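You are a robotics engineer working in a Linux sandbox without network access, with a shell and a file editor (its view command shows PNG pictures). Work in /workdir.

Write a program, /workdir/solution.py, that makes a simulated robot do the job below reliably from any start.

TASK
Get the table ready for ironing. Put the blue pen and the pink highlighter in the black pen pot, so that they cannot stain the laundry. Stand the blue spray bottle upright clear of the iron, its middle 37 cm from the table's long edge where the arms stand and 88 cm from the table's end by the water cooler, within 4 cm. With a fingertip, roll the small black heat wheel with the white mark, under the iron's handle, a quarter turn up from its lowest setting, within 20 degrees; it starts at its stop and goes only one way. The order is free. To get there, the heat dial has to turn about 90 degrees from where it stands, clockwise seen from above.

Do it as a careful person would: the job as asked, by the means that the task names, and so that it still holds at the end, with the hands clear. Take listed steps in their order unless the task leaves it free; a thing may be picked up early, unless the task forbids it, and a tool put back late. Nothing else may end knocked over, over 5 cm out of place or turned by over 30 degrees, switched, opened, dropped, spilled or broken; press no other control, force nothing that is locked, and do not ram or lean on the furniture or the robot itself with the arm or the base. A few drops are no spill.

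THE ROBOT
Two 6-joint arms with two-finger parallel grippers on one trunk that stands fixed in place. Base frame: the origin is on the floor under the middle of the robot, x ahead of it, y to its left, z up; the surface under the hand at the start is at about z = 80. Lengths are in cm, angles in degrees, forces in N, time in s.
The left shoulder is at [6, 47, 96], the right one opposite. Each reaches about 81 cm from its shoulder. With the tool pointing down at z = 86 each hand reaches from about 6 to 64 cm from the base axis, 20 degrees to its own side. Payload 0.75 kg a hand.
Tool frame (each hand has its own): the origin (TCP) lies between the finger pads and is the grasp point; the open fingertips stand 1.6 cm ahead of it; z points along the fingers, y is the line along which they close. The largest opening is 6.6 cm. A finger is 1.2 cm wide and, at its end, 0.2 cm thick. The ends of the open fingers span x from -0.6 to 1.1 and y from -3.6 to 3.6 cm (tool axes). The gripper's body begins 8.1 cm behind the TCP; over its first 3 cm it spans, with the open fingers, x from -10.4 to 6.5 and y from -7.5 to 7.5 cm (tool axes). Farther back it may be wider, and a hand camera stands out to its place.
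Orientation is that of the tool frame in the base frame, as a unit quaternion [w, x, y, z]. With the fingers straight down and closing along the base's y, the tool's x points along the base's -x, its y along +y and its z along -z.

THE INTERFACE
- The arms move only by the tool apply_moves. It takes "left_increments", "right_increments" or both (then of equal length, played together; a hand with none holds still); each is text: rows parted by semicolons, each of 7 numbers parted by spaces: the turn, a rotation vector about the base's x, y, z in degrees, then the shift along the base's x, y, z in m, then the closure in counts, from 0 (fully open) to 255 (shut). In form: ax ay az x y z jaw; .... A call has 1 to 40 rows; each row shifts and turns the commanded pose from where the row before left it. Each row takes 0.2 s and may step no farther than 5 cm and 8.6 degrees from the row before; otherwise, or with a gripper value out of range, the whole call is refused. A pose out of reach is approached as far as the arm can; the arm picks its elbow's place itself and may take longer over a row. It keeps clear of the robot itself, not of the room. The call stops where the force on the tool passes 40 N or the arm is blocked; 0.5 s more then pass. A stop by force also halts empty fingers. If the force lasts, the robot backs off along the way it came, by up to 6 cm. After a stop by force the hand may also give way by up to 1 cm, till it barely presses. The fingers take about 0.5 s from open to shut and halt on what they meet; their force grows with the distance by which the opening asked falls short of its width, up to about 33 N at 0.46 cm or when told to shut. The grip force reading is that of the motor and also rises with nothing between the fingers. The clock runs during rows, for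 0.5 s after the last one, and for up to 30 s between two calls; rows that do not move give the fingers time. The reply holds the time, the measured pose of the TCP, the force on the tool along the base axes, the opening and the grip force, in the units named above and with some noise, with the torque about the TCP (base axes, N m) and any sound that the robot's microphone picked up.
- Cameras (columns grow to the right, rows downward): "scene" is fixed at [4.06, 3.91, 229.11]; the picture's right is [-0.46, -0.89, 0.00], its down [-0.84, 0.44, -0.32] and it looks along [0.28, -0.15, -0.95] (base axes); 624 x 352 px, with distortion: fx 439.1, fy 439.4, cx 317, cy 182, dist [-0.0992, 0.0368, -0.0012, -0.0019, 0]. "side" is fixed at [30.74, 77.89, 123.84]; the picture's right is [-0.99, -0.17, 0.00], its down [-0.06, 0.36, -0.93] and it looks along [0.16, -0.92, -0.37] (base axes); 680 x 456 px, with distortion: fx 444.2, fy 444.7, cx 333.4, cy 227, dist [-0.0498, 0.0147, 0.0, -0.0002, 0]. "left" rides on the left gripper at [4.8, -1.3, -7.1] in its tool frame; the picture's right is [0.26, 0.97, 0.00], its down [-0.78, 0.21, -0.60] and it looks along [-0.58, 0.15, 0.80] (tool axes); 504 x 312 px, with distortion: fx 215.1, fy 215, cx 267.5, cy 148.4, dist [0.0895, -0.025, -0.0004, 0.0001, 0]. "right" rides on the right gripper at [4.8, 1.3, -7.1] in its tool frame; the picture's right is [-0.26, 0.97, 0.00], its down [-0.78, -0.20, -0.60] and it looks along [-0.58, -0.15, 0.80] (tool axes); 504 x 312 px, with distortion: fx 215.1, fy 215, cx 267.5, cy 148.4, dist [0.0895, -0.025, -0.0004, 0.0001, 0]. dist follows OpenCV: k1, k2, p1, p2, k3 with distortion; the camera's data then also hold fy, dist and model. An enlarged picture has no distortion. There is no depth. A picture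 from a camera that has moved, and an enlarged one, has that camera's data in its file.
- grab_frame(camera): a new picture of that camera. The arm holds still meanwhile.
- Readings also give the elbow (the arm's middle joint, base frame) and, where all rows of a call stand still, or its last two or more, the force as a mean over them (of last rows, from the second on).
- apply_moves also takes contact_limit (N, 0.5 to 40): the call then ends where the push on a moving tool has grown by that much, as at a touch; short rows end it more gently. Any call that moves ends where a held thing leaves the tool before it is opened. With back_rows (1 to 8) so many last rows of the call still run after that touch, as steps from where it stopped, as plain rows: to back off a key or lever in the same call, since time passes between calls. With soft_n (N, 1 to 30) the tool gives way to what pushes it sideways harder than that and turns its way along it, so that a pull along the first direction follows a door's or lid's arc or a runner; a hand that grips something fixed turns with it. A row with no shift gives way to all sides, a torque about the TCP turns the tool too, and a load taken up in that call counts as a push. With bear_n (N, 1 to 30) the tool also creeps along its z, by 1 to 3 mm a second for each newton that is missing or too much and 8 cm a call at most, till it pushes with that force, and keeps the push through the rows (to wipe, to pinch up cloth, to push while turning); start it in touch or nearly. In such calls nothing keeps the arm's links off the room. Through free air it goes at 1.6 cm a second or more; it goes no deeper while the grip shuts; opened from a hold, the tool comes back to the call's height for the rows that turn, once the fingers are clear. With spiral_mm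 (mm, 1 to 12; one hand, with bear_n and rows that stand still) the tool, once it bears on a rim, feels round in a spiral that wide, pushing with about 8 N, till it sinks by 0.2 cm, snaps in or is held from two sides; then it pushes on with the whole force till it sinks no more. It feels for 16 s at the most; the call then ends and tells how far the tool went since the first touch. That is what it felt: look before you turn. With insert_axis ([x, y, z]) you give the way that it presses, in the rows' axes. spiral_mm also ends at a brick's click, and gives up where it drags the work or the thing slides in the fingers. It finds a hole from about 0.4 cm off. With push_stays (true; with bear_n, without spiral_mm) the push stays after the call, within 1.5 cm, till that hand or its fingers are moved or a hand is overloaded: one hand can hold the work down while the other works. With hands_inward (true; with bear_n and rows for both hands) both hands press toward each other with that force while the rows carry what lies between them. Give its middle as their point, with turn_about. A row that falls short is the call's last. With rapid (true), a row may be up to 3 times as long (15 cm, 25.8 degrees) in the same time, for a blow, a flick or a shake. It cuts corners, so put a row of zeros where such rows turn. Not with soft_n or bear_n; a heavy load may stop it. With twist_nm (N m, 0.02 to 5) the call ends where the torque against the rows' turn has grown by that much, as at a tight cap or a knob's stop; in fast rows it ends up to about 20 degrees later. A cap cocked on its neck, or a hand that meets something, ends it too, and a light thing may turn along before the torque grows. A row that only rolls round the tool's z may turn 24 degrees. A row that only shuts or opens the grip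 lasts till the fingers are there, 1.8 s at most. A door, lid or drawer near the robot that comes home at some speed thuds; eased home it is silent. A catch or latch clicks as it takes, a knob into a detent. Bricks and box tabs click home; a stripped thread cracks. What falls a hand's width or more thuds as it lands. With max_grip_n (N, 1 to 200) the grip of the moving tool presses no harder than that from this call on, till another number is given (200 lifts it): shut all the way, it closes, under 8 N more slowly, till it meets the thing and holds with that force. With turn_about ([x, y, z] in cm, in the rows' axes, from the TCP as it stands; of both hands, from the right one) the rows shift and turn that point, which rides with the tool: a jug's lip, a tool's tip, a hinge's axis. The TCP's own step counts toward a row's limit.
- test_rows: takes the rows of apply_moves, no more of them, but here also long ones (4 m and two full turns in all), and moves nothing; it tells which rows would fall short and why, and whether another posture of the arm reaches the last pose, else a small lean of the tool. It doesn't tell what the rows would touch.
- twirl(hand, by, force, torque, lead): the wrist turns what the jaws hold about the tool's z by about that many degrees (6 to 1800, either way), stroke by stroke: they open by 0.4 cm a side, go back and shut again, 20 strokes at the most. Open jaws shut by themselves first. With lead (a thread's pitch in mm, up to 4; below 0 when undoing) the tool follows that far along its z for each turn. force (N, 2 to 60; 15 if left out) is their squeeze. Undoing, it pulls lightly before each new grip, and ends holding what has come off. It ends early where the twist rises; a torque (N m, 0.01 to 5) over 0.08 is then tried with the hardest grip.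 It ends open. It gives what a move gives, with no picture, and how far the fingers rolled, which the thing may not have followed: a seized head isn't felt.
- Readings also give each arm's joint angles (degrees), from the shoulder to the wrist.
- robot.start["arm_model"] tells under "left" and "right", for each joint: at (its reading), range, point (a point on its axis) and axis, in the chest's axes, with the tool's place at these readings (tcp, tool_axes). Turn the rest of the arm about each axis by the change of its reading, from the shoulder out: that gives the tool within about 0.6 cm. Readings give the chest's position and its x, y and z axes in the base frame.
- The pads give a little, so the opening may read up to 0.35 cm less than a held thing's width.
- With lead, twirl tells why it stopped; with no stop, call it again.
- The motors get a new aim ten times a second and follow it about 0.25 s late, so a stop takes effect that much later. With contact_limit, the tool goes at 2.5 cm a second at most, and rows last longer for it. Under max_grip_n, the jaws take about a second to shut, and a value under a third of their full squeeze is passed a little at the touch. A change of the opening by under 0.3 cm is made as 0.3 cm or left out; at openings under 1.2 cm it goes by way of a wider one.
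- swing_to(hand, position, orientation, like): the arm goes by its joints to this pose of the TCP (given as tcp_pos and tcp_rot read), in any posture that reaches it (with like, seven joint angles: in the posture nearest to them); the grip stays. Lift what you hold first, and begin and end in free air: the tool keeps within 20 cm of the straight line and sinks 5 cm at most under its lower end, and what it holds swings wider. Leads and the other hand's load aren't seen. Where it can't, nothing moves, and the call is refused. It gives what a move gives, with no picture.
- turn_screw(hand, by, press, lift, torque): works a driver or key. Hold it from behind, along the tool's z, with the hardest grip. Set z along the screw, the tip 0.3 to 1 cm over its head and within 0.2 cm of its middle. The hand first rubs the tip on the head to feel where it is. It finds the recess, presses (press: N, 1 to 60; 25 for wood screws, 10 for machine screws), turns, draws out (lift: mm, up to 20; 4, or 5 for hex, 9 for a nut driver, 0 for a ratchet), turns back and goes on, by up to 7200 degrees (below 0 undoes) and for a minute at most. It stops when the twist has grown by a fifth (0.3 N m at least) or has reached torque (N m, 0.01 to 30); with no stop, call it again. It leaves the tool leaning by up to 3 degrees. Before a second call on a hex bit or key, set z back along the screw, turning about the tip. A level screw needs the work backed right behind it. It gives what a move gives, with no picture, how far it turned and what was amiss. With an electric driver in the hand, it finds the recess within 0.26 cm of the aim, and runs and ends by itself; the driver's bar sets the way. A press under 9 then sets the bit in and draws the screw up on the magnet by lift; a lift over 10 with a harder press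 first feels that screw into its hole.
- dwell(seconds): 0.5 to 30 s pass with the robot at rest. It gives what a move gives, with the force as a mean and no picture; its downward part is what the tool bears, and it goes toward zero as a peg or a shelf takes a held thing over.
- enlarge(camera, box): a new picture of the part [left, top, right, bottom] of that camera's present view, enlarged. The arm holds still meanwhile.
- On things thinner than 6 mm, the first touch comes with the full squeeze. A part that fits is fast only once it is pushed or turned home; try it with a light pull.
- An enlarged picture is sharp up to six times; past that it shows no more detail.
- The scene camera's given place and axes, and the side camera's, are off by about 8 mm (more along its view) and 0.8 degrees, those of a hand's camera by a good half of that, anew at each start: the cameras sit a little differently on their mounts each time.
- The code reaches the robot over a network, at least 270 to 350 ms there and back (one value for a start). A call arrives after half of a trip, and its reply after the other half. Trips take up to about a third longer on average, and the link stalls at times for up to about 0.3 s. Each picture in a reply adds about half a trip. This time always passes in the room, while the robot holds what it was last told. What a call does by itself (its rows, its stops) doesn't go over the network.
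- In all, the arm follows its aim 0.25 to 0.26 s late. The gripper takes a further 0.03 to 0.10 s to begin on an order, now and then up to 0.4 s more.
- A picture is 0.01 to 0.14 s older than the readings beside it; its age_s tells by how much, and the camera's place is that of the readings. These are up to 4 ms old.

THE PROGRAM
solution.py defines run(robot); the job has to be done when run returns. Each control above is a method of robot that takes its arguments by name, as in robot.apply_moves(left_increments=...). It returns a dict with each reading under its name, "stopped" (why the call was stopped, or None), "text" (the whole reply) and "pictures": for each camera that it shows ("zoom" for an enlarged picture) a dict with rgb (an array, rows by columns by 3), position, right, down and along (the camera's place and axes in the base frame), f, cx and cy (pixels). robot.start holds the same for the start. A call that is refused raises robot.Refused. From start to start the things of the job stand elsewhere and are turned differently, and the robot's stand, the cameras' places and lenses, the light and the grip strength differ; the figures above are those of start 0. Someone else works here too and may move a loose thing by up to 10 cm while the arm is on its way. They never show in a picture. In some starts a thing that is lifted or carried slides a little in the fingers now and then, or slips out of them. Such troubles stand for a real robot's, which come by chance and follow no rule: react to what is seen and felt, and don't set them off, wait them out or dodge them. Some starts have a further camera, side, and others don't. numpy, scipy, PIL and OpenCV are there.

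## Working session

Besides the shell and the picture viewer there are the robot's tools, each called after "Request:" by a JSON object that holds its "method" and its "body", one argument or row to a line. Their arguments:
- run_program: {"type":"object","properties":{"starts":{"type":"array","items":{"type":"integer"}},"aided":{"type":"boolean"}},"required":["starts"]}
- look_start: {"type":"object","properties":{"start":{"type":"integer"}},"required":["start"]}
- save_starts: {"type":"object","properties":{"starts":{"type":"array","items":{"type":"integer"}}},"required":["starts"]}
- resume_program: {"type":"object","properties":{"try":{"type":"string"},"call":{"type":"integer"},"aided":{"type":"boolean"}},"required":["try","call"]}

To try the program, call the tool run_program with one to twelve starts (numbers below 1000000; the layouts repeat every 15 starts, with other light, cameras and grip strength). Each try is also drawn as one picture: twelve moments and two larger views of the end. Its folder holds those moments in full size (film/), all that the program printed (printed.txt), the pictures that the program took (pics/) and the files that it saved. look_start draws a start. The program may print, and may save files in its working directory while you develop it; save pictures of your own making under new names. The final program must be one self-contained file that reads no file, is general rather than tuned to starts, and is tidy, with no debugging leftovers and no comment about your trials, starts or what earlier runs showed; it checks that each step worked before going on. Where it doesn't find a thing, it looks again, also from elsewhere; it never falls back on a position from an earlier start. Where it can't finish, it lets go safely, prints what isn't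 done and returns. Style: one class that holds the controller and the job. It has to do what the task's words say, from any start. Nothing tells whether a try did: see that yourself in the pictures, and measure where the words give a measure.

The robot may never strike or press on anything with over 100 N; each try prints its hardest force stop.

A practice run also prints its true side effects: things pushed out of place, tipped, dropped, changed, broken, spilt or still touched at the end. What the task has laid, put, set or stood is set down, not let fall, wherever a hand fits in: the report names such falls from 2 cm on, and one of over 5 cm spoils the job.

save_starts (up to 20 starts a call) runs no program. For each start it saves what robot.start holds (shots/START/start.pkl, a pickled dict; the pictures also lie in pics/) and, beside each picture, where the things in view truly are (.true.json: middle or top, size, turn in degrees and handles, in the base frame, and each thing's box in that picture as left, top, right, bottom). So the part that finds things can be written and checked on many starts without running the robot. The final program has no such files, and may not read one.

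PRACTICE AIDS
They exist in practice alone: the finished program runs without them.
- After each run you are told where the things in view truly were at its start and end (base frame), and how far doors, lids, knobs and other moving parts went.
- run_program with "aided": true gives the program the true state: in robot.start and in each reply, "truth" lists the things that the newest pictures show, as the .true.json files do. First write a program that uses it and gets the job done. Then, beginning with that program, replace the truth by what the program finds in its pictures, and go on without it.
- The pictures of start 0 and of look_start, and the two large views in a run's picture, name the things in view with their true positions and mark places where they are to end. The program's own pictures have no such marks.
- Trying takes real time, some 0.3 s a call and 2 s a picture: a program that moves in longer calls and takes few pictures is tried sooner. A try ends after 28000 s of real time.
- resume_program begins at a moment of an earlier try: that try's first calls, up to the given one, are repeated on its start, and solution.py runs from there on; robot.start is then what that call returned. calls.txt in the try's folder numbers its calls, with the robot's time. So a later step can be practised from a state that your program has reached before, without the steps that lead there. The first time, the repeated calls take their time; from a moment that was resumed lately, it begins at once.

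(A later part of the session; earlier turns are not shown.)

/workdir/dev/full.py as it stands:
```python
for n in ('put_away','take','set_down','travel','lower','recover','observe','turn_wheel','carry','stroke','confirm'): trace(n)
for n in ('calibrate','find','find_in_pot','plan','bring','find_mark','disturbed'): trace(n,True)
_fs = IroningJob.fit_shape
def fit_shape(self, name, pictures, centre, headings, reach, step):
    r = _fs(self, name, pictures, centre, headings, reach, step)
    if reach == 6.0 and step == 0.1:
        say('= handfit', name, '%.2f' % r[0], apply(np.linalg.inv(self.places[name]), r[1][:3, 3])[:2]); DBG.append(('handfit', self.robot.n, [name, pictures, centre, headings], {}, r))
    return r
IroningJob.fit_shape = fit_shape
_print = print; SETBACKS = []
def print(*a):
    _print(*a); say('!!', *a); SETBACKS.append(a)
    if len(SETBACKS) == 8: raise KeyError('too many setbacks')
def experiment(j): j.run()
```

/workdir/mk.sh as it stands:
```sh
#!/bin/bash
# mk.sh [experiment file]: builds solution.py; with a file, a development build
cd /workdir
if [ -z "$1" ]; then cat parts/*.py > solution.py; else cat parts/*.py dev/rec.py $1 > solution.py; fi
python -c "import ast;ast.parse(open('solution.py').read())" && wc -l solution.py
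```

Request:
{"method": "run_program", "body": {
  "starts": [20010,131,132,133,134,136,137,139,140,141],
  "aided": true
}}

```text
start 20010: the program ran to its end; ended at 587 s after 295 calls; force stops 0; side effects: none; picture: runs/035_start20010/film.png
truly, at the start (base frame, cm): heat dial middle [69.0, -21.0, 86.3], turned to 0.0 degrees (shut 0.0, open 210.0); pen middle [40.1, 27.9, 80.5], turned -149.0 degrees; pen pot middle [44.5, 16.5, 84.9], turned 171.0 degrees; highlighter middle [44.7, -4.3, 80.8], turned 91.0 degrees; blue spray bottle middle [51.0, -5.0, 86.9], turned -90.0 degrees; packing table top [84.0, 17.0, 80.0], turned -90.0 degrees; strip of tape middle [36.5, -79.8, 80.0], turned -90.0 degrees; strip of tape middle [42.5, -79.8, 80.0], turned -90.0 degrees; strip of tape middle [48.5, -79.8, 80.0], turned -90.0 degrees; trigger middle [51.0, -1.5, 94.3], turned to -0.0 degrees (shut 0.0, open 20.0); spray head middle [51.0, -3.9, 89.5], turned -90.0 degrees; creased handkerchief middle [65.8, -61.3, 80.1], its own corners [[51.8, -48.6, 80.1], [52.7, -73.4, 80.2], [78.2, -73.1, 80.1], [77.3, -48.2, 80.1]], 100% lying open
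truly, at the end (base frame, cm): heat dial middle [69.4, -21.3, 86.3], turned to 79.6 degrees (shut 0.0, open 210.0); pen middle [45.3, 17.8, 86.3], turned 172.0 degrees; pen pot middle [44.5, 16.5, 84.9], turned 171.0 degrees; highlighter middle [45.9, 16.1, 86.3], turned 179.0 degrees; blue spray bottle middle [60.4, 25.6, 86.9], turned -46.0 degrees; packing table top [84.0, 17.0, 80.0], turned -90.0 degrees; strip of tape middle [36.5, -79.8, 80.0], turned -90.0 degrees; strip of tape middle [42.5, -79.8, 80.0], turned -90.0 degrees; strip of tape middle [48.5, -79.8, 80.0], turned -90.0 degrees
truly, parts that move: heat dial turns from 0 (shut) to 210 (open) degrees: 0 at the start, 0 to 79.6 on the way, 79.6 at the end; trigger turns from 0 (shut) to 20 (open) degrees: -0 at the start, -0 to -0 on the way, -0 at the end
Setback: the highlighter slipped out of the fingers
The table is ready for ironing.

start 131: the program ran to its end; ended at 506 s after 251 calls; force stops 0; side effects: none; picture: runs/035_start131/film.png
truly, at the start (base frame, cm): heat dial middle [69.0, -26.0, 86.3], turned to 0.0 degrees (shut 0.0, open 210.0); pen middle [44.6, 19.0, 80.5], turned -6.0 degrees; pen pot middle [48.6, 9.2, 84.9], turned 148.0 degrees; highlighter middle [34.0, -20.4, 80.8], turned 111.0 degrees; blue spray bottle middle [51.0, -10.0, 86.9], turned -90.0 degrees; packing table top [84.0, 12.0, 80.0], turned -90.0 degrees; strip of tape middle [36.5, -84.8, 80.0], turned -90.0 degrees; strip of tape middle [42.5, -84.8, 80.0], turned -90.0 degrees; trigger middle [51.0, -6.5, 94.3], turned to -0.0 degrees (shut 0.0, open 20.0); spray head middle [51.0, -8.9, 89.5], turned -90.0 degrees; strip of tape middle [48.5, -84.8, 80.0],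 turned -90.0 degrees
truly, at the end (base frame, cm): heat dial middle [69.0, -26.0, 86.3], turned to 82.0 degrees (shut 0.0, open 210.0); pen middle [49.2, 8.0, 86.4], turned 52.0 degrees; pen pot middle [48.7, 9.0, 84.9], turned 145.0 degrees; highlighter middle [47.5, 7.9, 86.4], turned 43.0 degrees; blue spray bottle middle [61.6, 21.7, 86.9], turned -49.0 degrees; packing table top [84.0, 12.0, 80.0], turned -90.0 degrees; strip of tape middle [36.5, -84.8, 80.0], turned -90.0 degrees; strip of tape middle [42.5, -84.8, 80.0], turned -90.0 degrees; strip of tape middle [48.5, -84.8, 80.0], turned -90.0 degrees
truly, parts that move: heat dial turns from 0 (shut) to 210 (open) degrees: 0 at the start, 0 to 82 on the way, 82 at the end; trigger turns from 0 (shut) to 20 (open) degrees: -0 at the start, -0 to -0 on the way, -0 at the end
The table is ready for ironing.

start 132: the program ran to its end; ended at 498 s after 246 calls; force stops 0; side effects: none; picture: runs/035_start132/film.png
truly, at the start (base frame, cm): heat dial middle [69.0, -16.0, 86.3], turned to 0.0 degrees (shut 0.0, open 210.0); pen middle [43.8, 39.8, 80.5], turned -98.0 degrees; pen pot middle [43.7, 17.8, 84.9], turned -73.0 degrees; highlighter middle [35.6, -17.6, 80.8], turned 159.0 degrees; blue spray bottle middle [51.0, 0.0, 86.9], turned -90.0 degrees; packing table top [84.0, 22.0, 80.0], turned -90.0 degrees; strip of tape middle [36.5, -74.8, 80.0], turned -90.0 degrees; strip of tape middle [42.5, -74.8, 80.0], turned -90.0 degrees; spray head middle [51.0, 1.1, 89.5], turned -90.0 degrees; strip of tape middle [48.5, -74.8, 80.0], turned -90.0 degrees; creased handkerchief middle [65.8, -56.3, 80.1], its own corners [[51.8, -43.6, 80.1], [52.7, -68.4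, 80.2], [78.2, -68.1, 80.1], [77.3, -43.2, 80.1]], 100% lying open
truly, at the end (base frame, cm): heat dial middle [69.0, -16.0, 86.3], turned to 85.3 degrees (shut 0.0, open 210.0); pen middle [44.6, 18.9, 86.4], turned 162.0 degrees; pen pot middle [43.7, 17.8, 84.9], turned -73.0 degrees; highlighter middle [45.1, 17.1, 86.4], turned 168.0 degrees; blue spray bottle middle [60.6, 31.4, 86.9], turned -49.0 degrees; packing table top [84.0, 22.0, 80.0], turned -90.0 degrees; strip of tape middle [36.5, -74.8, 80.0], turned -90.0 degrees; strip of tape middle [42.5, -74.8, 80.0], turned -90.0 degrees; strip of tape middle [48.5, -74.8, 80.0], turned -90.0 degrees
truly, parts that move: heat dial turns from 0 (shut) to 210 (open) degrees: 0 at the start, 0 to 85.3 on the way, 85.3 at the end; trigger turns from 0 (shut) to 20 (open) degrees: -0 at the start, -0 to -0 on the way, -0 at the end
The table is ready for ironing.

start 133: the program ran to its end; ended at 481 s after 241 calls; force stops 0; side effects: none; picture: runs/035_start133/film.png
truly, at the start (base frame, cm): heat dial middle [74.0, -21.0, 86.3], turned to 0.0 degrees (shut 0.0, open 210.0); pen middle [49.8, 29.6, 80.5], turned 44.0 degrees; pen pot middle [45.0, 10.2, 84.9], turned -14.0 degrees; highlighter middle [46.6, -14.7, 80.8], turned -153.0 degrees; blue spray bottle middle [56.0, -5.0, 86.9], turned -90.0 degrees; packing table top [89.0, 17.0, 80.0], turned -90.0 degrees; strip of tape middle [41.5, -79.8, 80.0], turned -90.0 degrees; strip of tape middle [47.5, -79.8, 80.0], turned -90.0 degrees; trigger middle [56.0, -1.5, 94.3], turned to -0.0 degrees (shut 0.0, open 20.0); spray head middle [56.0, -3.9, 89.5], turned -90.0 degrees; strip of tape middle [53.5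, -79.8, 80.0], turned -90.0 degrees
truly, at the end (base frame, cm): heat dial middle [74.0, -21.0, 86.3], turned to 89.1 degrees (shut 0.0, open 210.0); pen middle [43.6, 9.4, 86.5], turned 108.0 degrees; pen pot middle [45.0, 10.3, 84.9], turned -14.0 degrees; highlighter middle [45.8, 9.3, 86.3], turned -67.0 degrees; blue spray bottle middle [65.6, 26.5, 86.9], turned -38.0 degrees; packing table top [89.0, 17.0, 80.0], turned -90.0 degrees; strip of tape middle [41.5, -79.8, 80.0], turned -90.0 degrees; strip of tape middle [47.5, -79.8, 80.0], turned -90.0 degrees
truly, parts that move: heat dial turns from 0 (shut) to 210 (open) degrees: 0 at the start, 0 to 89.1 on the way, 89.1 at the end; trigger turns from 0 (shut) to 20 (open) degrees: -0 at the start, -0 to -0 on the way, -0 at the end
The table is ready for ironing.

start 134: the program ran to its end; ended at 529 s after 274 calls; force stops 0; side effects: none; picture: runs/035_start134/film.png
truly, at the start (base frame, cm): heat dial middle [69.0, -21.0, 86.3], turned to 0.0 degrees (shut 0.0, open 210.0); pen middle [49.6, 26.9, 80.5], turned 89.0 degrees; pen pot middle [46.2, 12.7, 84.9], turned 161.0 degrees; highlighter middle [34.7, -25.6, 80.8], turned -42.0 degrees; blue spray bottle middle [51.0, -5.0, 86.9], turned -90.0 degrees; packing table top [84.0, 17.0, 80.0], turned -90.0 degrees; strip of tape middle [36.5, -79.8, 80.0], turned -90.0 degrees; trigger middle [51.0, -1.5, 94.3], turned to -0.0 degrees (shut 0.0, open 20.0); spray head middle [51.0, -3.9, 89.5], turned -90.0 degrees; strip of tape middle [42.5, -79.8, 80.0], turned -90.0 degrees; strip of tape middle [48.5, -79.8, 80.0], turned -90.0 degrees; creased handkerchief middle [65.8, -61.3, 80.1], its own corners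 [[51.8, -48.6, 80.1], [52.7, -73.4, 80.2], [78.2, -73.1, 80.1], [77.3, -48.2, 80.1]], 100% lying open
truly, at the end (base frame, cm): heat dial middle [69.0, -21.0, 86.3], turned to 92.7 degrees (shut 0.0, open 210.0); pen middle [45.5, 12.1, 86.4], turned -87.0 degrees; pen pot middle [46.2, 12.7, 84.9], turned 161.0 degrees; highlighter middle [47.5, 12.8, 86.3], turned 9.0 degrees; blue spray bottle middle [60.3, 26.6, 86.9], turned -37.0 degrees; packing table top [84.0, 17.0, 80.0], turned -90.0 degrees; strip of tape middle [36.5, -79.8, 80.0], turned -90.0 degrees; strip of tape middle [42.5, -79.8, 80.0], turned -90.0 degrees; strip of tape middle [48.5, -79.8, 80.0], turned -90.0 degrees
truly, parts that move: heat dial turns from 0 (shut) to 210 (open) degrees: 0 at the start, 0 to 92.7 on the way, 92.7 at the end; trigger turns from 0 (shut) to 20 (open) degrees: -0 at the start, -0 to -0 on the way, -0 at the end
The table is ready for ironing.

start 136: the program ran to its end; ended at 612 s after 298 calls; force stops 0; side effects: none; picture: runs/035_start136/film.png
truly, at the start (base frame, cm): heat dial middle [69.0, -31.0, 86.3], turned to 0.0 degrees (shut 0.0, open 210.0); pen middle [38.6, 15.6, 80.5], turned -73.0 degrees; pen pot middle [46.0, -3.5, 84.9], turned 37.0 degrees; highlighter middle [33.5, -22.8, 80.8], turned 52.0 degrees; blue spray bottle middle [51.0, -15.0, 86.9], turned -90.0 degrees; packing table top [84.0, 7.0, 80.0], turned -90.0 degrees; trigger middle [51.0, -11.5, 94.3], turned to -0.0 degrees (shut 0.0, open 20.0); spray head middle [51.0, -13.9, 89.5], turned -90.0 degrees; strip of tape middle [36.5, -89.8, 80.0], turned -90.0 degrees; strip of tape middle [42.5, -89.8, 80.0], turned -90.0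 degrees; strip of tape middle [48.5, -89.8, 80.0], turned -90.0 degrees
truly, at the end (base frame, cm): heat dial middle [69.0, -31.0, 86.3], turned to 91.4 degrees (shut 0.0, open 210.0); pen middle [45.3, -4.4, 86.4], turned 110.0 degrees; pen pot middle [46.0, -3.7, 84.9], turned 35.0 degrees; highlighter middle [47.0, -3.8, 86.2], turned -170.0 degrees; blue spray bottle middle [61.1, 17.3, 86.9], turned -25.0 degrees; packing table top [84.0, 7.0, 80.0], turned -90.0 degrees; strip of tape middle [36.5, -89.8, 80.0], turned -90.0 degrees
truly, parts that move: heat dial turns from 0 (shut) to 210 (open) degrees: 0 at the start, 0 to 91.4 on the way, 91.4 at the end; trigger turns from 0 (shut) to 20 (open) degrees: -0 at the start, -0 to -0 on the way, -0 at the end
Setback: the pen slipped out of the fingers
The table is ready for ironing.

start 137: the program ran to its end; ended at 445 s after 224 calls; force stops 0; side effects: none; picture: runs/035_start137/film.png
truly, at the start (base frame, cm): heat dial middle [69.0, -21.0, 86.3], turned to 0.0 degrees (shut 0.0, open 210.0); pen middle [48.3, 34.1, 80.5], turned 100.0 degrees; pen pot middle [42.4, 8.4, 84.9], turned 173.0 degrees; highlighter middle [31.9, -21.3, 80.8], turned -103.0 degrees; blue spray bottle middle [51.0, -5.0, 86.9], turned -90.0 degrees; packing table top [84.0, 17.0, 80.0], turned -90.0 degrees; strip of tape middle [36.5, -79.8, 80.0], turned -90.0 degrees; trigger middle [51.0, -1.5, 94.3], turned to -0.0 degrees (shut 0.0, open 20.0); strip of tape middle [42.5, -79.8, 80.0], turned -90.0 degrees; spray head middle [51.0, -3.9, 89.5], turned -90.0 degrees; strip of tape middle [48.5, -79.8, 80.0], turned -90.0 degrees; creased handkerchief middle [65.8, -61.3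, 80.1], its own corners [[51.8, -48.6, 80.1], [52.7, -73.4, 80.2], [78.2, -73.1, 80.1], [77.3, -48.2, 80.1]], 100% lying open
truly, at the end (base frame, cm): heat dial middle [69.0, -21.0, 86.3], turned to 82.6 degrees (shut 0.0, open 210.0); pen middle [42.3, 7.7, 86.4], turned -63.0 degrees; pen pot middle [42.4, 8.4, 84.9], turned 173.0 degrees; highlighter middle [43.4, 9.6, 86.4], turned 55.0 degrees; blue spray bottle middle [60.5, 26.9, 86.9], turned -49.0 degrees; packing table top [84.0, 17.0, 80.0], turned -90.0 degrees; strip of tape middle [36.5, -79.8, 80.0], turned -90.0 degrees; strip of tape middle [42.5, -79.8, 80.0], turned -90.0 degrees; strip of tape middle [48.5, -79.8, 80.0], turned -90.0 degrees
truly, parts that move: heat dial turns from 0 (shut) to 210 (open) degrees: 0 at the start, 0 to 82.6 on the way, 82.6 at the end; trigger turns from 0 (shut) to 20 (open) degrees: -0 at the start, -0 to -0 on the way, -0 at the end
The table is ready for ironing.

start 139: the program ran to its end; ended at 460 s after 233 calls; force stops 0; side effects: none; picture: runs/035_start139/film.png
truly, at the start (base frame, cm): heat dial middle [69.0, -21.0, 86.3], turned to 0.0 degrees (shut 0.0, open 210.0); pen middle [33.5, 23.2, 80.5], turned 124.0 degrees; pen pot middle [43.5, 7.8, 84.9], turned 118.0 degrees; highlighter middle [36.4, -15.0, 80.8], turned 23.0 degrees; blue spray bottle middle [51.0, -5.0, 86.9], turned -90.0 degrees; packing table top [84.0, 17.0, 80.0], turned -90.0 degrees; strip of tape middle [36.5, -79.8, 80.0], turned -90.0 degrees; strip of tape middle [42.5, -79.8, 80.0], turned -90.0 degrees; trigger middle [51.0, -1.5, 94.3], turned to -0.0 degrees (shut 0.0, open 20.0); spray head middle [51.0, -3.9,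 89.5], turned -90.0 degrees; strip of tape middle [48.5, -79.8, 80.0], turned -90.0 degrees
truly, at the end (base frame, cm): heat dial middle [69.0, -21.0, 86.3], turned to 82.3 degrees (shut 0.0, open 210.0); pen middle [42.1, 7.3, 86.4], turned -93.0 degrees; pen pot middle [43.5, 7.9, 84.9], turned 118.0 degrees; highlighter middle [44.0, 7.5, 86.0], turned 29.0 degrees; blue spray bottle middle [61.2, 27.0, 86.9], turned -50.0 degrees; packing table top [84.0, 17.0, 80.0], turned -90.0 degrees; strip of tape middle [36.5, -79.8, 80.0], turned -90.0 degrees; strip of tape middle [42.5, -79.8, 80.0], turned -90.0 degrees; strip of tape middle [48.5, -79.8, 80.0], turned -90.0 degrees
truly, parts that move: heat dial turns from 0 (shut) to 210 (open) degrees: 0 at the start, 0 to 82.3 on the way, 82.3 at the end; trigger turns from 0 (shut) to 20 (open) degrees: -0 at the start, -0 to -0 on the way, -0 at the end
Setback: the highlighter is no longer where it was seen
The table is ready for ironing.

start 140: the program ran to its end; ended at 622 s after 305 calls; force stops 0; side effects: none; picture: runs/035_start140/film.png
truly, at the start (base frame, cm): heat dial middle [74.0, -26.0, 86.3], turned to 0.0 degrees (shut 0.0, open 210.0); pen middle [37.7, 16.8, 80.5], turned 22.0 degrees; pen pot middle [48.1, 4.1, 84.9], turned -78.0 degrees; highlighter middle [40.7, -25.3, 80.8], turned 51.0 degrees; blue spray bottle middle [56.0, -10.0, 86.9], turned -90.0 degrees; packing table top [89.0, 12.0, 80.0], turned -90.0 degrees; strip of tape middle [41.5, -84.8, 80.0], turned -90.0 degrees; trigger middle [56.0, -6.5, 94.3], turned to -0.0 degrees (shut 0.0, open 20.0); strip of tape middle [47.5, -84.8, 80.0], turned -90.0 degrees; spray head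 middle [56.0, -8.9, 89.5], turned -90.0 degrees; strip of tape middle [53.5, -84.8, 80.0], turned -90.0 degrees
truly, at the end (base frame, cm): heat dial middle [74.0, -26.0, 86.3], turned to 88.4 degrees (shut 0.0, open 210.0); pen middle [48.1, 3.3, 86.3], turned 140.0 degrees; pen pot middle [48.1, 4.1, 84.9], turned -77.0 degrees; highlighter middle [49.1, 4.4, 86.5], turned 9.0 degrees; blue spray bottle middle [65.7, 22.0, 86.9], turned -47.0 degrees; packing table top [89.0, 12.0, 80.0], turned -90.0 degrees; strip of tape middle [41.5, -84.8, 80.0], turned -90.0 degrees
truly, parts that move: heat dial turns from 0 (shut) to 210 (open) degrees: 0 at the start, 0 to 88.4 on the way, 88.4 at the end; trigger turns from 0 (shut) to 20 (open) degrees: -0 at the start, -0 to -0 on the way, -0 at the end
Setback: the bottle slipped out of the fingers
Setback: the bottle slipped out of the fingers
Setback: the pen slipped out of the fingers
The table is ready for ironing.

start 141: the program ran to its end; ended at 551 s after 277 calls; force stops 0; side effects: none; picture: runs/035_start141/film.png
truly, at the start (base frame, cm): heat dial middle [74.0, -21.0, 86.3], turned to 0.0 degrees (shut 0.0, open 210.0); pen middle [42.1, 24.8, 80.5], turned -168.0 degrees; pen pot middle [42.8, 14.1, 84.9], turned 65.0 degrees; highlighter middle [41.6, -9.4, 80.8], turned 13.0 degrees; blue spray bottle middle [56.0, -5.0, 86.9], turned -90.0 degrees; packing table top [89.0, 17.0, 80.0], turned -90.0 degrees; strip of tape middle [41.5, -79.8, 80.0], turned -90.0 degrees; strip of tape middle [47.5, -79.8, 80.0], turned -90.0 degrees; strip of tape middle [53.5, -79.8, 80.0], turned -90.0 degrees; trigger middle [56.0, -1.5, 94.3], turned to -0.0 degrees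 (shut 0.0, open 20.0); spray head middle [56.0, -3.9, 89.5], turned -90.0 degrees
truly, at the end (base frame, cm): heat dial middle [74.0, -21.0, 86.3], turned to 89.1 degrees (shut 0.0, open 210.0); pen middle [43.3, 14.5, 86.3], turned 168.0 degrees; pen pot middle [42.8, 14.1, 84.9], turned 65.0 degrees; highlighter middle [43.4, 12.8, 86.3], turned 108.0 degrees; blue spray bottle middle [65.4, 26.7, 86.9], turned -50.0 degrees; packing table top [89.0, 17.0, 80.0], turned -90.0 degrees; strip of tape middle [41.5, -79.8, 80.0], turned -90.0 degrees; strip of tape middle [47.5, -79.8, 80.0], turned -90.0 degrees
truly, parts that move: heat dial turns from 0 (shut) to 210 (open) degrees: 0 at the start, 0 to 89.4 on the way, 89.1 at the end; trigger turns from 0 (shut) to 20 (open) degrees: -0 at the start, -0 to -0 on the way, -0 at the end
Setback: the highlighter is no longer where it was seen
The table is ready for ironing.
```

```bash
cd /workdir; python dev/an.py 035 | cut -c1-330; grep -h "plan_wheel" runs/035_*/dbg.txt | cut -c1-140
```

```text
131 | off bot0.7 hig0.6 pen0.6 | wheel 46>42 43>36 8>0 | #66 bottle 0.4 (confirm left bottle); #114 pot 0.2 (lower right <48.36)
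132 | off bot0.2 hig0.4 pen0.3 | wheel 46>53 28>30 | HO:hig; HO:hig
133 | off bot0.7 hig0.4 pen0.7 | wheel 46>44 44>45 | #62 bottle 0.4 (confirm left bottle); HO:hig; HO:hig
134 | off bot0.6 hig0.9 pen0.7 | wheel 46>57 18>24 8>9 | #62 bottle 0.4 (confirm left bottle); HO:hig; HO:hig; HO:hig
136 | off bot0.5 hig0.6 pen3.6 | wheel 46>52 28>29 8>9 | HO:bot; HO:bot; HO:bot; #66 bottle 0.4 (confirm right bottle); #168 Setback: the pen slipped out of the fingers
137 | off bot0.3 hig1.2 pen0.6 | wheel 46>54 25>29 | 
139 | off bot0.8 hig0.7 pen0.7 | wheel 46>57 19>25 | #65 bottle 0.3 (confirm left bottle); #74 bottle 0.4 (lower left <59.84); #89 highlighter 6.4 tilt70 (confirm right highligh); #92 Setback: the highlighter is no longer where it was seen
140 | off bot4.9 hig0.5 pen6.1 | wheel 46>60 17>29 | HO:bot; HO:bot; #65 bottle 0.2 (confirm right bottle); #93 bottle 0.2 (confirm left bottle); #96 Setback: the bottle slipped out of the fingers; #113 Setback: the bottle slipped out of the fingers; #174 Setback: the pen slipped out of the fingers
141 | off bot1.0 hig0.5 pen0.5 | wheel 46>48 32>41 | #66 bottle 0.4 (confirm left bottle); HO:hig; #94 highlighter 9.2 tilt163 (confirm right highligh); #97 Setback: the highlighter is no longer where it was seen; HO:hig; HO:hig
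20010 | off bot1.8 hig5.3 pen0.9 | wheel 46>23 46>34 28>21 | #65 bottle 0.2 (confirm left bottle); #74 bottle 0.3 (lower left <60.41); HO:hig; HO:hig; #100 Setback: the highlighter slipped out of the fingers; HO:hig; HO:hig; #274 iron 0.2
= plan_wheel ('right', np.float64(-7.499999999999999)) [(('right', 0), 2), (('right', -6), 1)]
= plan_wheel ('right', np.float64(2.999999999999992)) [(('right', 0), 2), (('right', 6), 1)]
= plan_wheel ('right', np.float64(-9.000000000000007)) [(('right', 0), 2), (('right', 6), 2), (('right', -6), 1)]
= plan_wheel ('right', np.float64(2.999999999999992)) [(('right', 0), 2), (('right', -6), 2), (('right', 6), 1)]
= plan_wheel ('right', np.float64(4.500000000000001)) [(('right', 0), 2), (('right', -6), 2), (('right', 6), 1)]
= plan_wheel ('right', np.float64(-9.000000000000007)) [(('right', 0), 2), (('right', -6), 1)]
= plan_wheel ('right', np.float64(4.500000000000001)) [(('right', 0), 2), (('right', -6), 2), (('right', 6), 1)]
= plan_wheel ('right', np.float64(-9.000000000000007)) [(('right', 0), 2), (('right', -6), 1)]
= plan_wheel ('right', np.float64(4.500000000000001)) [(('right', 0), 2), (('right', 6), 1)]
= plan_wheel ('right', np.float64(-9.000000000000007)) [(('right', 0), 2), (('right', -6), 1)]
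```

```bash
cd /workdir; ./mk.sh; cp solution.py final_036.py; rm -rf parts_036; cp -r parts parts_036; ./mk.sh dev/full.py
```

```text
1370 solution.py
1446 solution.py
```

Request:
{"method": "run_program", "body": {
  "starts": [30000,30003,30012,30014,30001,30005,30007,30008,30009,30010,30013,30006],
  "aided": true
}}

```text
start 30000: the program ran to its end; ended at 493 s after 257 calls; force stops 0; side effects: none; picture: runs/036_start30000/film.png
truly, at the start (base frame, cm): heat dial middle [69.0, -21.0, 86.3], turned to 0.0 degrees (shut 0.0, open 210.0); pen middle [40.1, 27.9, 80.5], turned -149.0 degrees; pen pot middle [44.5, 16.5, 84.9], turned 171.0 degrees; highlighter middle [44.7, -4.3, 80.8], turned 92.0 degrees; blue spray bottle middle [51.0, -5.0, 86.9], turned -90.0 degrees; packing table top [84.0, 17.0, 80.0], turned -90.0 degrees; trigger middle [51.0, -1.5, 94.3], turned to -0.0 degrees (shut 0.0, open 20.0); spray head middle [51.0, -3.9, 89.5], turned -90.0 degrees; strip of tape middle [36.5, -79.8, 80.0], turned -90.0 degrees; strip of tape middle [42.5, -79.8, 80.0], turned -90.0 degrees; strip of tape middle [48.5, -79.8, 80.0], turned -90.0 degrees
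truly, at the end (base frame, cm): heat dial middle [69.0, -21.0, 86.3], turned to 86.2 degrees (shut 0.0, open 210.0); pen middle [45.1, 16.6, 86.3], turned 146.0 degrees; pen pot middle [44.5, 16.5, 84.9], turned 171.0 degrees; highlighter middle [45.0, 15.0, 86.4], turned 115.0 degrees; blue spray bottle middle [60.3, 26.2, 86.9], turned -50.0 degrees; packing table top [84.0, 17.0, 80.0], turned -90.0 degrees; strip of tape middle [36.5, -79.8, 80.0], turned -90.0 degrees; strip of tape middle [42.5, -79.8, 80.0], turned -90.0 degrees; strip of tape middle [48.5, -79.8, 80.0], turned -90.0 degrees
truly, parts that move: heat dial turns from 0 (shut) to 210 (open) degrees: 0 at the start, 0 to 86.2 on the way, 86.2 at the end; trigger turns from 0 (shut) to 20 (open) degrees: -0 at the start, -0 to -0 on the way, -0 at the end
The table is ready for ironing.

start 30003: the program ran to its end; ended at 538 s after 267 calls; force stops 0; side effects: none; picture: runs/036_start30003/film.png
truly, at the start (base frame, cm): heat dial middle [69.0, -21.0, 86.3], turned to 0.0 degrees (shut 0.0, open 210.0); pen middle [48.5, 29.4, 80.5], turned 97.0 degrees; pen pot middle [45.2, 15.0, 84.9], turned -173.0 degrees; highlighter middle [42.8, -30.4, 80.8], turned 5.0 degrees; blue spray bottle middle [51.0, -5.0, 86.9], turned -90.0 degrees; packing table top [84.0, 17.0, 80.0], turned -90.0 degrees; strip of tape middle [36.5, -79.8, 80.0], turned -90.0 degrees; trigger middle [51.0, -1.5, 94.3], turned to -0.0 degrees (shut 0.0, open 20.0); spray head middle [51.0, -3.9, 89.5], turned -90.0 degrees; strip of tape middle [42.5, -79.8, 80.0], turned -90.0 degrees; strip of tape middle [48.5, -79.8, 80.0], turned -90.0 degrees
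truly, at the end (base frame, cm): heat dial middle [69.0, -21.0, 86.3], turned to 93.1 degrees (shut 0.0, open 210.0); pen middle [46.0, 15.5, 86.3], turned -5.0 degrees; pen pot middle [45.2, 15.0, 84.9], turned -173.0 degrees; highlighter middle [46.6, 14.1, 86.4], turned -2.0 degrees; blue spray bottle middle [60.4, 26.3, 86.9], turned -39.0 degrees; packing table top [84.0, 17.0, 80.0], turned -90.0 degrees; strip of tape middle [36.5, -79.8, 80.0], turned -90.0 degrees; strip of tape middle [42.5, -79.8, 80.0], turned -90.0 degrees; strip of tape middle [48.5, -79.8, 80.0], turned -90.0 degrees
truly, parts that move: heat dial turns from 0 (shut) to 210 (open) degrees: 0 at the start, 0 to 93.1 on the way, 93.1 at the end; trigger turns from 0 (shut) to 20 (open) degrees: -0 at the start, -0 to -0 on the way, -0 at the end
Setback: something has been moved
The table is ready for ironing.

start 30012: the program ran to its end; ended at 500 s after 253 calls; force stops 0; side effects: none; picture: runs/036_start30012/film.png
truly, at the start (base frame, cm): heat dial middle [69.0, -16.0, 86.3], turned to 0.0 degrees (shut 0.0, open 210.0); pen middle [43.8, 39.8, 80.5], turned -98.0 degrees; pen pot middle [43.7, 17.8, 84.9], turned -73.0 degrees; highlighter middle [35.6, -17.6, 80.8], turned 159.0 degrees; blue spray bottle middle [51.0, 0.0, 86.9], turned -90.0 degrees; packing table top [84.0, 22.0, 80.0], turned -90.0 degrees; strip of tape middle [36.5, -74.8, 80.0], turned -90.0 degrees; strip of tape middle [42.5, -74.8, 80.0], turned -90.0 degrees; trigger middle [51.0, 3.5, 94.3], turned to -0.0 degrees (shut 0.0, open 20.0); spray head middle [51.0, 1.1, 89.5], turned -90.0 degrees; strip of tape middle [48.5, -74.8, 80.0], turned -90.0 degrees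; creased handkerchief middle [65.8, -56.3, 80.1], its own corners [[51.8, -43.6, 80.1], [52.8, -68.4, 80.2], [78.2, -68.1, 80.1], [77.3, -43.2, 80.1]], 100% lying open
truly, at the end (base frame, cm): heat dial middle [69.0, -16.0, 86.3], turned to 83.3 degrees (shut 0.0, open 210.0); pen middle [44.5, 18.9, 86.4], turned 163.0 degrees; pen pot middle [43.7, 18.0, 84.9], turned -72.0 degrees; highlighter middle [45.1, 17.0, 86.4], turned 174.0 degrees; blue spray bottle middle [59.8, 31.6, 86.9], turned -50.0 degrees; packing table top [84.0, 22.0, 80.0], turned -90.0 degrees; strip of tape middle [36.5, -74.8, 80.0], turned -90.0 degrees; strip of tape middle [42.5, -74.8, 80.0], turned -90.0 degrees; strip of tape middle [48.5, -74.8, 80.0], turned -90.0 degrees
truly, parts that move: heat dial turns from 0 (shut) to 210 (open) degrees: 0 at the start, 0 to 83.3 on the way, 83.3 at the end; trigger turns from 0 (shut) to 20 (open) degrees: -0 at the start, -0 to -0 on the way, -0 at the end
The table is ready for ironing.

start 30014: the program ran to its end; ended at 499 s after 250 calls; force stops 0; side effects: none; picture: runs/036_start30014/film.png
truly, at the start (base frame, cm): heat dial middle [69.0, -21.0, 86.3], turned to 0.0 degrees (shut 0.0, open 210.0); pen middle [49.6, 26.9, 80.5], turned 89.0 degrees; pen pot middle [46.2, 12.7, 84.9], turned 161.0 degrees; highlighter middle [34.7, -25.6, 80.8], turned -42.0 degrees; blue spray bottle middle [51.0, -5.0, 86.9], turned -90.0 degrees; packing table top [84.0, 17.0, 80.0], turned -90.0 degrees; strip of tape middle [36.5, -79.8, 80.0], turned -90.0 degrees; trigger middle [51.0, -1.5, 94.3], turned to -0.0 degrees (shut 0.0, open 20.0); spray head middle [51.0, -3.9, 89.5], turned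 -90.0 degrees; strip of tape middle [42.5, -79.8, 80.0], turned -90.0 degrees; strip of tape middle [48.5, -79.8, 80.0], turned -90.0 degrees; creased handkerchief middle [65.8, -61.3, 80.1], its own corners [[51.8, -48.6, 80.1], [52.8, -73.4, 80.2], [78.2, -73.1, 80.1], [77.3, -48.2, 80.1]], 100% lying open
truly, at the end (base frame, cm): heat dial middle [69.0, -21.0, 86.3], turned to 98.2 degrees (shut 0.0, open 210.0); pen middle [47.3, 13.5, 86.4], turned -24.0 degrees; pen pot middle [46.2, 12.7, 84.9], turned 161.0 degrees; highlighter middle [46.9, 11.9, 86.2], turned -13.0 degrees; blue spray bottle middle [60.5, 26.8, 86.9], turned -49.0 degrees; packing table top [84.0, 17.0, 80.0], turned -90.0 degrees; strip of tape middle [36.5, -79.8, 80.0], turned -90.0 degrees; strip of tape middle [42.5, -79.8, 80.0], turned -90.0 degrees; strip of tape middle [48.5, -79.8, 80.0], turned -90.0 degrees
truly, parts that move: heat dial turns from 0 (shut) to 210 (open) degrees: 0 at the start, 0 to 98.2 on the way, 98.2 at the end; trigger turns from 0 (shut) to 20 (open) degrees: -0 at the start, -0 to -0 on the way, -0 at the end
The table is ready for ironing.

start 30001: the program ran to its end; ended at 550 s after 265 calls; force stops 0; side effects: none; picture: runs/036_start30001/film.png
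truly, at the start (base frame, cm): heat dial middle [69.0, -31.0, 86.3], turned to 0.0 degrees (shut 0.0, open 210.0); pen middle [38.6, 15.6, 80.5], turned -73.0 degrees; pen pot middle [46.0, -3.5, 84.9], turned 37.0 degrees; highlighter middle [33.5, -22.8, 80.8], turned 52.0 degrees; blue spray bottle middle [51.0, -15.0, 86.9], turned -90.0 degrees; packing table top [84.0, 7.0, 80.0], turned -90.0 degrees; trigger middle [51.0, -11.5, 94.3], turned to -0.0 degrees (shut 0.0, open 20.0); spray head middle [51.0, -13.9, 89.5], turned -90.0 degrees; strip of tape middle [36.5, -89.8, 80.0], turned -90.0 degrees; strip of tape middle [42.5, -89.8, 80.0], turned -90.0 degrees; strip of tape middle [48.5, -89.8, 80.0], turned -90.0 degrees
truly, at the end (base frame, cm): heat dial middle [69.0, -31.0, 86.3], turned to 86.7 degrees (shut 0.0, open 210.0); pen middle [45.7, -4.1, 86.3], turned 116.0 degrees; pen pot middle [46.0, -3.5, 84.9], turned 37.0 degrees; highlighter middle [46.6, -2.3, 86.3], turned -111.0 degrees; blue spray bottle middle [60.2, 17.7, 86.9], turned -22.0 degrees; packing table top [84.0, 7.0, 80.0], turned -90.0 degrees; strip of tape middle [36.5, -89.8, 80.0], turned -90.0 degrees
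truly, parts that move: heat dial turns from 0 (shut) to 210 (open) degrees: 0 at the start, 0 to 86.7 on the way, 86.7 at the end; trigger turns from 0 (shut) to 20 (open) degrees: -0 at the start, -0 to -0 on the way, -0 at the end
The table is ready for ironing.

start 30005: the program ran to its end; ended at 529 s after 266 calls; force stops 0; side effects: none; picture: runs/036_start30005/film.png
truly, at the start (base frame, cm): heat dial middle [74.0, -26.0, 86.3], turned to 0.0 degrees (shut 0.0, open 210.0); pen middle [37.7, 16.8, 80.5], turned 22.0 degrees; pen pot middle [48.1, 4.1, 84.9], turned -78.0 degrees; highlighter middle [40.7, -25.3, 80.8], turned 51.0 degrees; blue spray bottle middle [56.0, -10.0, 86.9], turned -90.0 degrees; packing table top [89.0, 12.0, 80.0], turned -90.0 degrees; spray head middle [56.0, -8.9, 89.5], turned -90.0 degrees; trigger middle [56.0, -6.5, 94.3], turned to -0.0 degrees (shut 0.0, open 20.0)
truly, at the end (base frame, cm): heat dial middle [74.0, -26.0, 86.3], turned to 83.7 degrees (shut 0.0, open 210.0); pen middle [48.0, 3.3, 86.2], turned 126.0 degrees; pen pot middle [48.1, 4.1, 84.9], turned -77.0 degrees; highlighter middle [49.4, 5.2, 86.4], turned -135.0 degrees; blue spray bottle middle [65.2, 21.8, 86.9], turned -23.0 degrees; packing table top [89.0, 12.0, 80.0], turned -90.0 degrees; strip of tape middle [41.5, -84.8, 80.0], turned -90.0 degrees; strip of tape middle [47.5, -84.8, 80.0], turned -90.0 degrees
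truly, parts that move: heat dial turns from 0 (shut) to 210 (open) degrees: 0 at the start, 0 to 83.7 on the way, 83.7 at the end; trigger turns from 0 (shut) to 20 (open) degrees: -0 at the start, -0 to -0 on the way, -0 at the end
Setback: the highlighter slipped out of the fingers
The table is ready for ironing.

start 30007: the program ran to its end; ended at 478 s after 234 calls; force stops 0; side effects: none; picture: runs/036_start30007/film.png
truly, at the start (base frame, cm): heat dial middle [69.0, -31.0, 86.3], turned to 0.0 degrees (shut 0.0, open 210.0); pen middle [37.8, 14.4, 80.5], turned -5.0 degrees; pen pot middle [44.2, -3.4, 84.9], turned -83.0 degrees; highlighter middle [53.3, -31.8, 80.8], turned 97.0 degrees; blue spray bottle middle [51.0, -15.0, 86.9], turned -90.0 degrees; packing table top [84.0, 7.0, 80.0], turned -90.0 degrees; trigger middle [51.0, -11.5, 94.3], turned to -0.0 degrees (shut 0.0, open 20.0); spray head middle [51.0, -13.9, 89.5], turned -90.0 degrees; strip of tape middle [36.5, -89.8, 80.0], turned -90.0 degrees; strip of tape middle [42.5, -89.8, 80.0], turned -90.0 degrees
truly, at the end (base frame, cm): heat dial middle [69.0, -31.0, 86.3], turned to 96.1 degrees (shut 0.0, open 210.0); pen middle [45.0, -4.0, 86.3], turned -156.0 degrees; pen pot middle [44.2, -3.4, 84.9], turned -83.0 degrees; highlighter middle [45.5, -2.3, 86.4], turned 32.0 degrees; blue spray bottle middle [61.0, 16.9, 86.9], turned -24.0 degrees; packing table top [84.0, 7.0, 80.0], turned -90.0 degrees; strip of tape middle [36.5, -89.8, 80.0], turned -90.0 degrees
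truly, parts that move: heat dial turns from 0 (shut) to 210 (open) degrees: 0 at the start, 0 to 96.1 on the way, 96.1 at the end; trigger turns from 0 (shut) to 20 (open) degrees: -0 at the start, -0 to -0 on the way, -0 at the end
The table is ready for ironing.

start 30008: the program ran to its end; ended at 527 s after 266 calls; force stops 0; side effects: none; picture: runs/036_start30008/film.png
truly, at the start (base frame, cm): heat dial middle [69.0, -21.0, 86.3], turned to 0.0 degrees (shut 0.0, open 210.0); pen middle [49.9, 32.4, 80.5], turned -43.0 degrees; pen pot middle [40.9, 12.8, 84.9], turned -137.0 degrees; highlighter middle [42.5, -32.4, 80.8], turned -176.0 degrees; blue spray bottle middle [51.0, -5.0, 86.9], turned -90.0 degrees; packing table top [84.0, 17.0, 80.0], turned -90.0 degrees; strip of tape middle [36.5, -79.8, 80.0], turned -90.0 degrees; strip of tape middle [42.5, -79.8, 80.0], turned -90.0 degrees; trigger middle [51.0, -1.5, 94.3], turned to -0.0 degrees (shut 0.0, open 20.0); spray head middle [51.0, -3.9, 89.5], turned -90.0 degrees; strip of tape middle [48.5, -79.8, 80.0], turned -90.0 degrees
truly, at the end (base frame, cm): heat dial middle [69.0, -21.0, 86.3], turned to 84.0 degrees (shut 0.0, open 210.0); pen middle [41.5, 12.3, 86.3], turned 92.0 degrees; pen pot middle [40.9, 12.7, 84.9], turned -138.0 degrees; highlighter middle [40.4, 13.4, 86.0], turned 57.0 degrees; blue spray bottle middle [60.1, 27.5, 86.9], turned -39.0 degrees; packing table top [84.0, 17.0, 80.0], turned -90.0 degrees; strip of tape middle [36.5, -79.8, 80.0], turned -90.0 degrees; strip of tape middle [42.5, -79.8, 80.0], turned -90.0 degrees; strip of tape middle [48.5, -79.8, 80.0], turned -90.0 degrees
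truly, parts that move: heat dial turns from 0 (shut) to 210 (open) degrees: 0 at the start, 0 to 84 on the way, 84 at the end; trigger turns from 0 (shut) to 20 (open) degrees: -0 at the start, -0 to -0 on the way, -0 at the end
The table is ready for ironing.

start 30009: the program ran to its end; ended at 445 s after 224 calls; force stops 0; side effects: none; picture: runs/036_start30009/film.png
truly, at the start (base frame, cm): heat dial middle [74.0, -21.0, 86.3], turned to 0.0 degrees (shut 0.0, open 210.0); pen middle [47.2, 36.9, 80.5], turned 42.0 degrees; pen pot middle [46.6, 2.4, 84.9], turned 5.0 degrees; highlighter middle [41.7, -26.9, 80.8], turned -30.0 degrees; blue spray bottle middle [56.0, -5.0, 86.9], turned -90.0 degrees; packing table top [89.0, 17.0, 80.0], turned -90.0 degrees; strip of tape middle [41.5, -79.8, 80.0], turned -90.0 degrees; strip of tape middle [47.5, -79.8, 80.0], turned -90.0 degrees; strip of tape middle [53.5, -79.8, 80.0], turned -90.0 degrees; trigger middle [56.0, -1.5, 94.3], turned to -0.0 degrees (shut 0.0, open 20.0); spray head middle [56.0, -3.9, 89.5], turned -90.0 degrees
truly, at the end (base frame, cm): heat dial middle [74.0, -21.0, 86.3], turned to 88.0 degrees (shut 0.0, open 210.0); pen middle [47.8, 3.2, 86.4], turned -30.0 degrees; pen pot middle [46.6, 2.4, 84.9], turned 6.0 degrees; highlighter middle [48.1, 1.6, 86.4], turned 151.0 degrees; blue spray bottle middle [65.8, 26.5, 86.9], turned -39.0 degrees; packing table top [89.0, 17.0, 80.0], turned -90.0 degrees; strip of tape middle [41.5, -79.8, 80.0], turned -90.0 degrees; strip of tape middle [47.5, -79.8, 80.0], turned -90.0 degrees
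truly, parts that move: heat dial turns from 0 (shut) to 210 (open) degrees: 0 at the start, 0 to 88 on the way, 88 at the end; trigger turns from 0 (shut) to 20 (open) degrees: -0 at the start, -0 to -0 on the way, -0 at the end
Setback: something has been moved
The table is ready for ironing.

start 30010: the program ran to its end; ended at 447 s after 221 calls; force stops 0; side effects: none; picture: runs/036_start30010/film.png
truly, at the start (base frame, cm): heat dial middle [69.0, -16.0, 86.3], turned to 0.0 degrees (shut 0.0, open 210.0); pen middle [41.4, 21.9, 80.5], turned -171.0 degrees; pen pot middle [40.6, 5.6, 84.9], turned 172.0 degrees; highlighter middle [41.1, -22.3, 80.8], turned 35.0 degrees; blue spray bottle middle [51.0, 0.0, 86.9], turned -90.0 degrees; packing table top [84.0, 22.0, 80.0], turned -90.0 degrees; strip of tape middle [36.5, -74.8, 80.0], turned -90.0 degrees; trigger middle [51.0, 3.5, 94.3], turned to -0.0 degrees (shut 0.0, open 20.0); strip of tape middle [42.5, -74.8, 80.0], turned -90.0 degrees; spray head middle [51.0, 1.1, 89.5], turned -90.0 degrees; strip of tape middle [48.5, -74.8, 80.0], turned -90.0 degrees
truly, at the end (base frame, cm): heat dial middle [69.0, -16.0, 86.3], turned to 82.9 degrees (shut 0.0, open 210.0); pen middle [40.2, 4.4, 86.5], turned -44.0 degrees; pen pot middle [40.6, 5.6, 84.9], turned 172.0 degrees; highlighter middle [41.0, 5.7, 86.0], turned 82.0 degrees; blue spray bottle middle [60.7, 31.7, 86.9], turned -50.0 degrees; packing table top [84.0, 22.0, 80.0], turned -90.0 degrees; strip of tape middle [36.5, -74.8, 80.0], turned -90.0 degrees; strip of tape middle [42.5, -74.8, 80.0], turned -90.0 degrees; strip of tape middle [48.5, -74.8, 80.0], turned -90.0 degrees
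truly, parts that move: heat dial turns from 0 (shut) to 210 (open) degrees: 0 at the start, 0 to 82.9 on the way, 82.9 at the end; trigger turns from 0 (shut) to 20 (open) degrees: -0 at the start, -0 to -0 on the way, -0 at the end
The table is ready for ironing.

start 30013: the program ran to its end; ended at 435 s after 239 calls; force stops 0; side effects: none; picture: runs/036_start30013/film.png
truly, at the start (base frame, cm): heat dial middle [74.0, -21.0, 86.3], turned to 0.0 degrees (shut 0.0, open 210.0); pen middle [49.8, 29.6, 80.5], turned 44.0 degrees; pen pot middle [45.0, 10.2, 84.9], turned -14.0 degrees; highlighter middle [46.6, -14.7, 80.8], turned -153.0 degrees; blue spray bottle middle [56.0, -5.0, 86.9], turned -90.0 degrees; packing table top [89.0, 17.0, 80.0], turned -90.0 degrees; strip of tape middle [41.5, -79.8, 80.0], turned -90.0 degrees; strip of tape middle [47.5, -79.8, 80.0], turned -90.0 degrees; strip of tape middle [53.5, -79.8, 80.0], turned -90.0 degrees; trigger middle [56.0, -1.5, 94.3], turned to -0.0 degrees (shut 0.0, open 20.0); spray head middle [56.0, -3.9, 89.5], turned -90.0 degrees
truly, at the end (base frame, cm): heat dial middle [74.0, -21.0, 86.3], turned to 84.7 degrees (shut 0.0, open 210.0); pen middle [45.0, 9.4, 86.2], turned 134.0 degrees; pen pot middle [44.8, 10.0, 84.9], turned -18.0 degrees; highlighter middle [45.4, 11.6, 86.4], turned 72.0 degrees; blue spray bottle middle [65.5, 26.6, 86.9], turned -37.0 degrees; packing table top [89.0, 17.0, 80.0], turned -90.0 degrees; strip of tape middle [41.5, -79.8, 80.0], turned -90.0 degrees; strip of tape middle [47.5, -79.8, 80.0], turned -90.0 degrees
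truly, parts that move: heat dial turns from 0 (shut) to 210 (open) degrees: 0 at the start, 0 to 84.7 on the way, 84.7 at the end; trigger turns from 0 (shut) to 20 (open) degrees: -0 at the start, -0 to -0 on the way, -0 at the end
The table is ready for ironing.

start 30006: the program ran to its end; ended at 500 s after 261 calls; force stops 0; side effects: none; picture: runs/036_start30006/film.png
truly, at the start (base frame, cm): heat dial middle [74.0, -21.0, 86.3], turned to 0.0 degrees (shut 0.0, open 210.0); pen middle [42.1, 24.8, 80.5], turned -168.0 degrees; pen pot middle [42.8, 14.1, 84.9], turned 65.0 degrees; highlighter middle [41.6, -9.4, 80.8], turned 13.0 degrees; blue spray bottle middle [56.0, -5.0, 86.9], turned -90.0 degrees; packing table top [89.0, 17.0, 80.0], turned -90.0 degrees; strip of tape middle [41.5, -79.8, 80.0], turned -90.0 degrees; strip of tape middle [47.5, -79.8, 80.0], turned -90.0 degrees; strip of tape middle [53.5, -79.8, 80.0], turned -90.0 degrees; trigger middle [56.0, -1.5, 94.3], turned to -0.0 degrees (shut 0.0, open 20.0); spray head middle [56.0, -3.9, 89.5], turned -90.0 degrees
truly, at the end (base frame, cm): heat dial middle [74.0, -21.0, 86.3], turned to 87.2 degrees (shut 0.0, open 210.0); pen middle [43.4, 13.6, 86.3], turned -21.0 degrees; pen pot middle [42.9, 13.9, 84.9], turned 63.0 degrees; highlighter middle [43.8, 15.4, 86.4], turned -122.0 degrees; blue spray bottle middle [65.9, 27.4, 86.9], turned -38.0 degrees; packing table top [89.0, 17.0, 80.0], turned -90.0 degrees; strip of tape middle [41.5, -79.8, 80.0], turned -90.0 degrees; strip of tape middle [47.5, -79.8, 80.0], turned -90.0 degrees
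truly, parts that move: heat dial turns from 0 (shut) to 210 (open) degrees: 0 at the start, 0 to 87.2 on the way, 87.2 at the end; trigger turns from 0 (shut) to 20 (open) degrees: -0 at the start, -0 to -0 on the way, -0 at the end
The table is ready for ironing.
```

```bash
cd /workdir; python dev/an.py 036 | cut -c1-300; ./mk.sh; cmp solution.py final_036.py && echo "plain build in place"
```

```text
30000 | off bot1.0 hig0.6 pen0.6 | wheel 46>58 16>28 | #77 bottle 0.3 (lower left <60.42); HO:hig
30001 | off bot0.5 hig0.7 pen1.0 | wheel 46>32 46>36 20>18 | HO:bot
30003 | off bot0.8 hig0.8 pen0.9 | wheel 46>49 32>41 | HO:hig; #90 highlighter 6.8 tilt48 (confirm right highligh); #92 Setback: something has been moved; HO:hig
30005 | off bot0.6 hig8.2 pen0.5 | wheel 46>60 16>23 | HO:bot; #127 Setback: the highlighter slipped out of the fingers
30006 | off bot0.8 hig0.3 pen0.3 | wheel 46>36 46>38 12>8 8>4 | #65 bottle 0.5 (confirm left bottle)
30007 | off bot0.9 hig1.0 pen0.8 | wheel 46>43 45>52 | HO:bot
30008 | off pen0.5 bot0.6 hig0.6 | wheel 46>34 46>36 18>12 8>0 | 
30009 | off bot0.4 hig0.4 pen0.6 | wheel 46>40 46>48 | #62 bottle 0.3 (confirm left bottle); #86 highlighter 8.2 tilt61 (confirm right highligh); #87 highlighter 1.7 tilt18 (confirm right highligh); #88 Setback: something has been moved
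30010 | off bot0.6 hig0.4 pen0.5 | wheel 46>39 46>44 | 
30012 | off bot0.5 hig0.4 pen0.6 | wheel 46>58 17>25 | HO:hig
30013 | off bot0.6 hig0.5 pen0.6 | wheel 46>23 46>22 40>38 | #66 bottle 0.3 (confirm left bottle); #75 bottle 0.3 (lower left <65.22); #146 pot 0.3 (lower left <43.66)
30014 | off bot0.7 hig0.7 pen0.9 | wheel 46>41 46>56 | #65 bottle 0.3 (confirm left bottle); HO:hig
1370 solution.py
plain build in place
```

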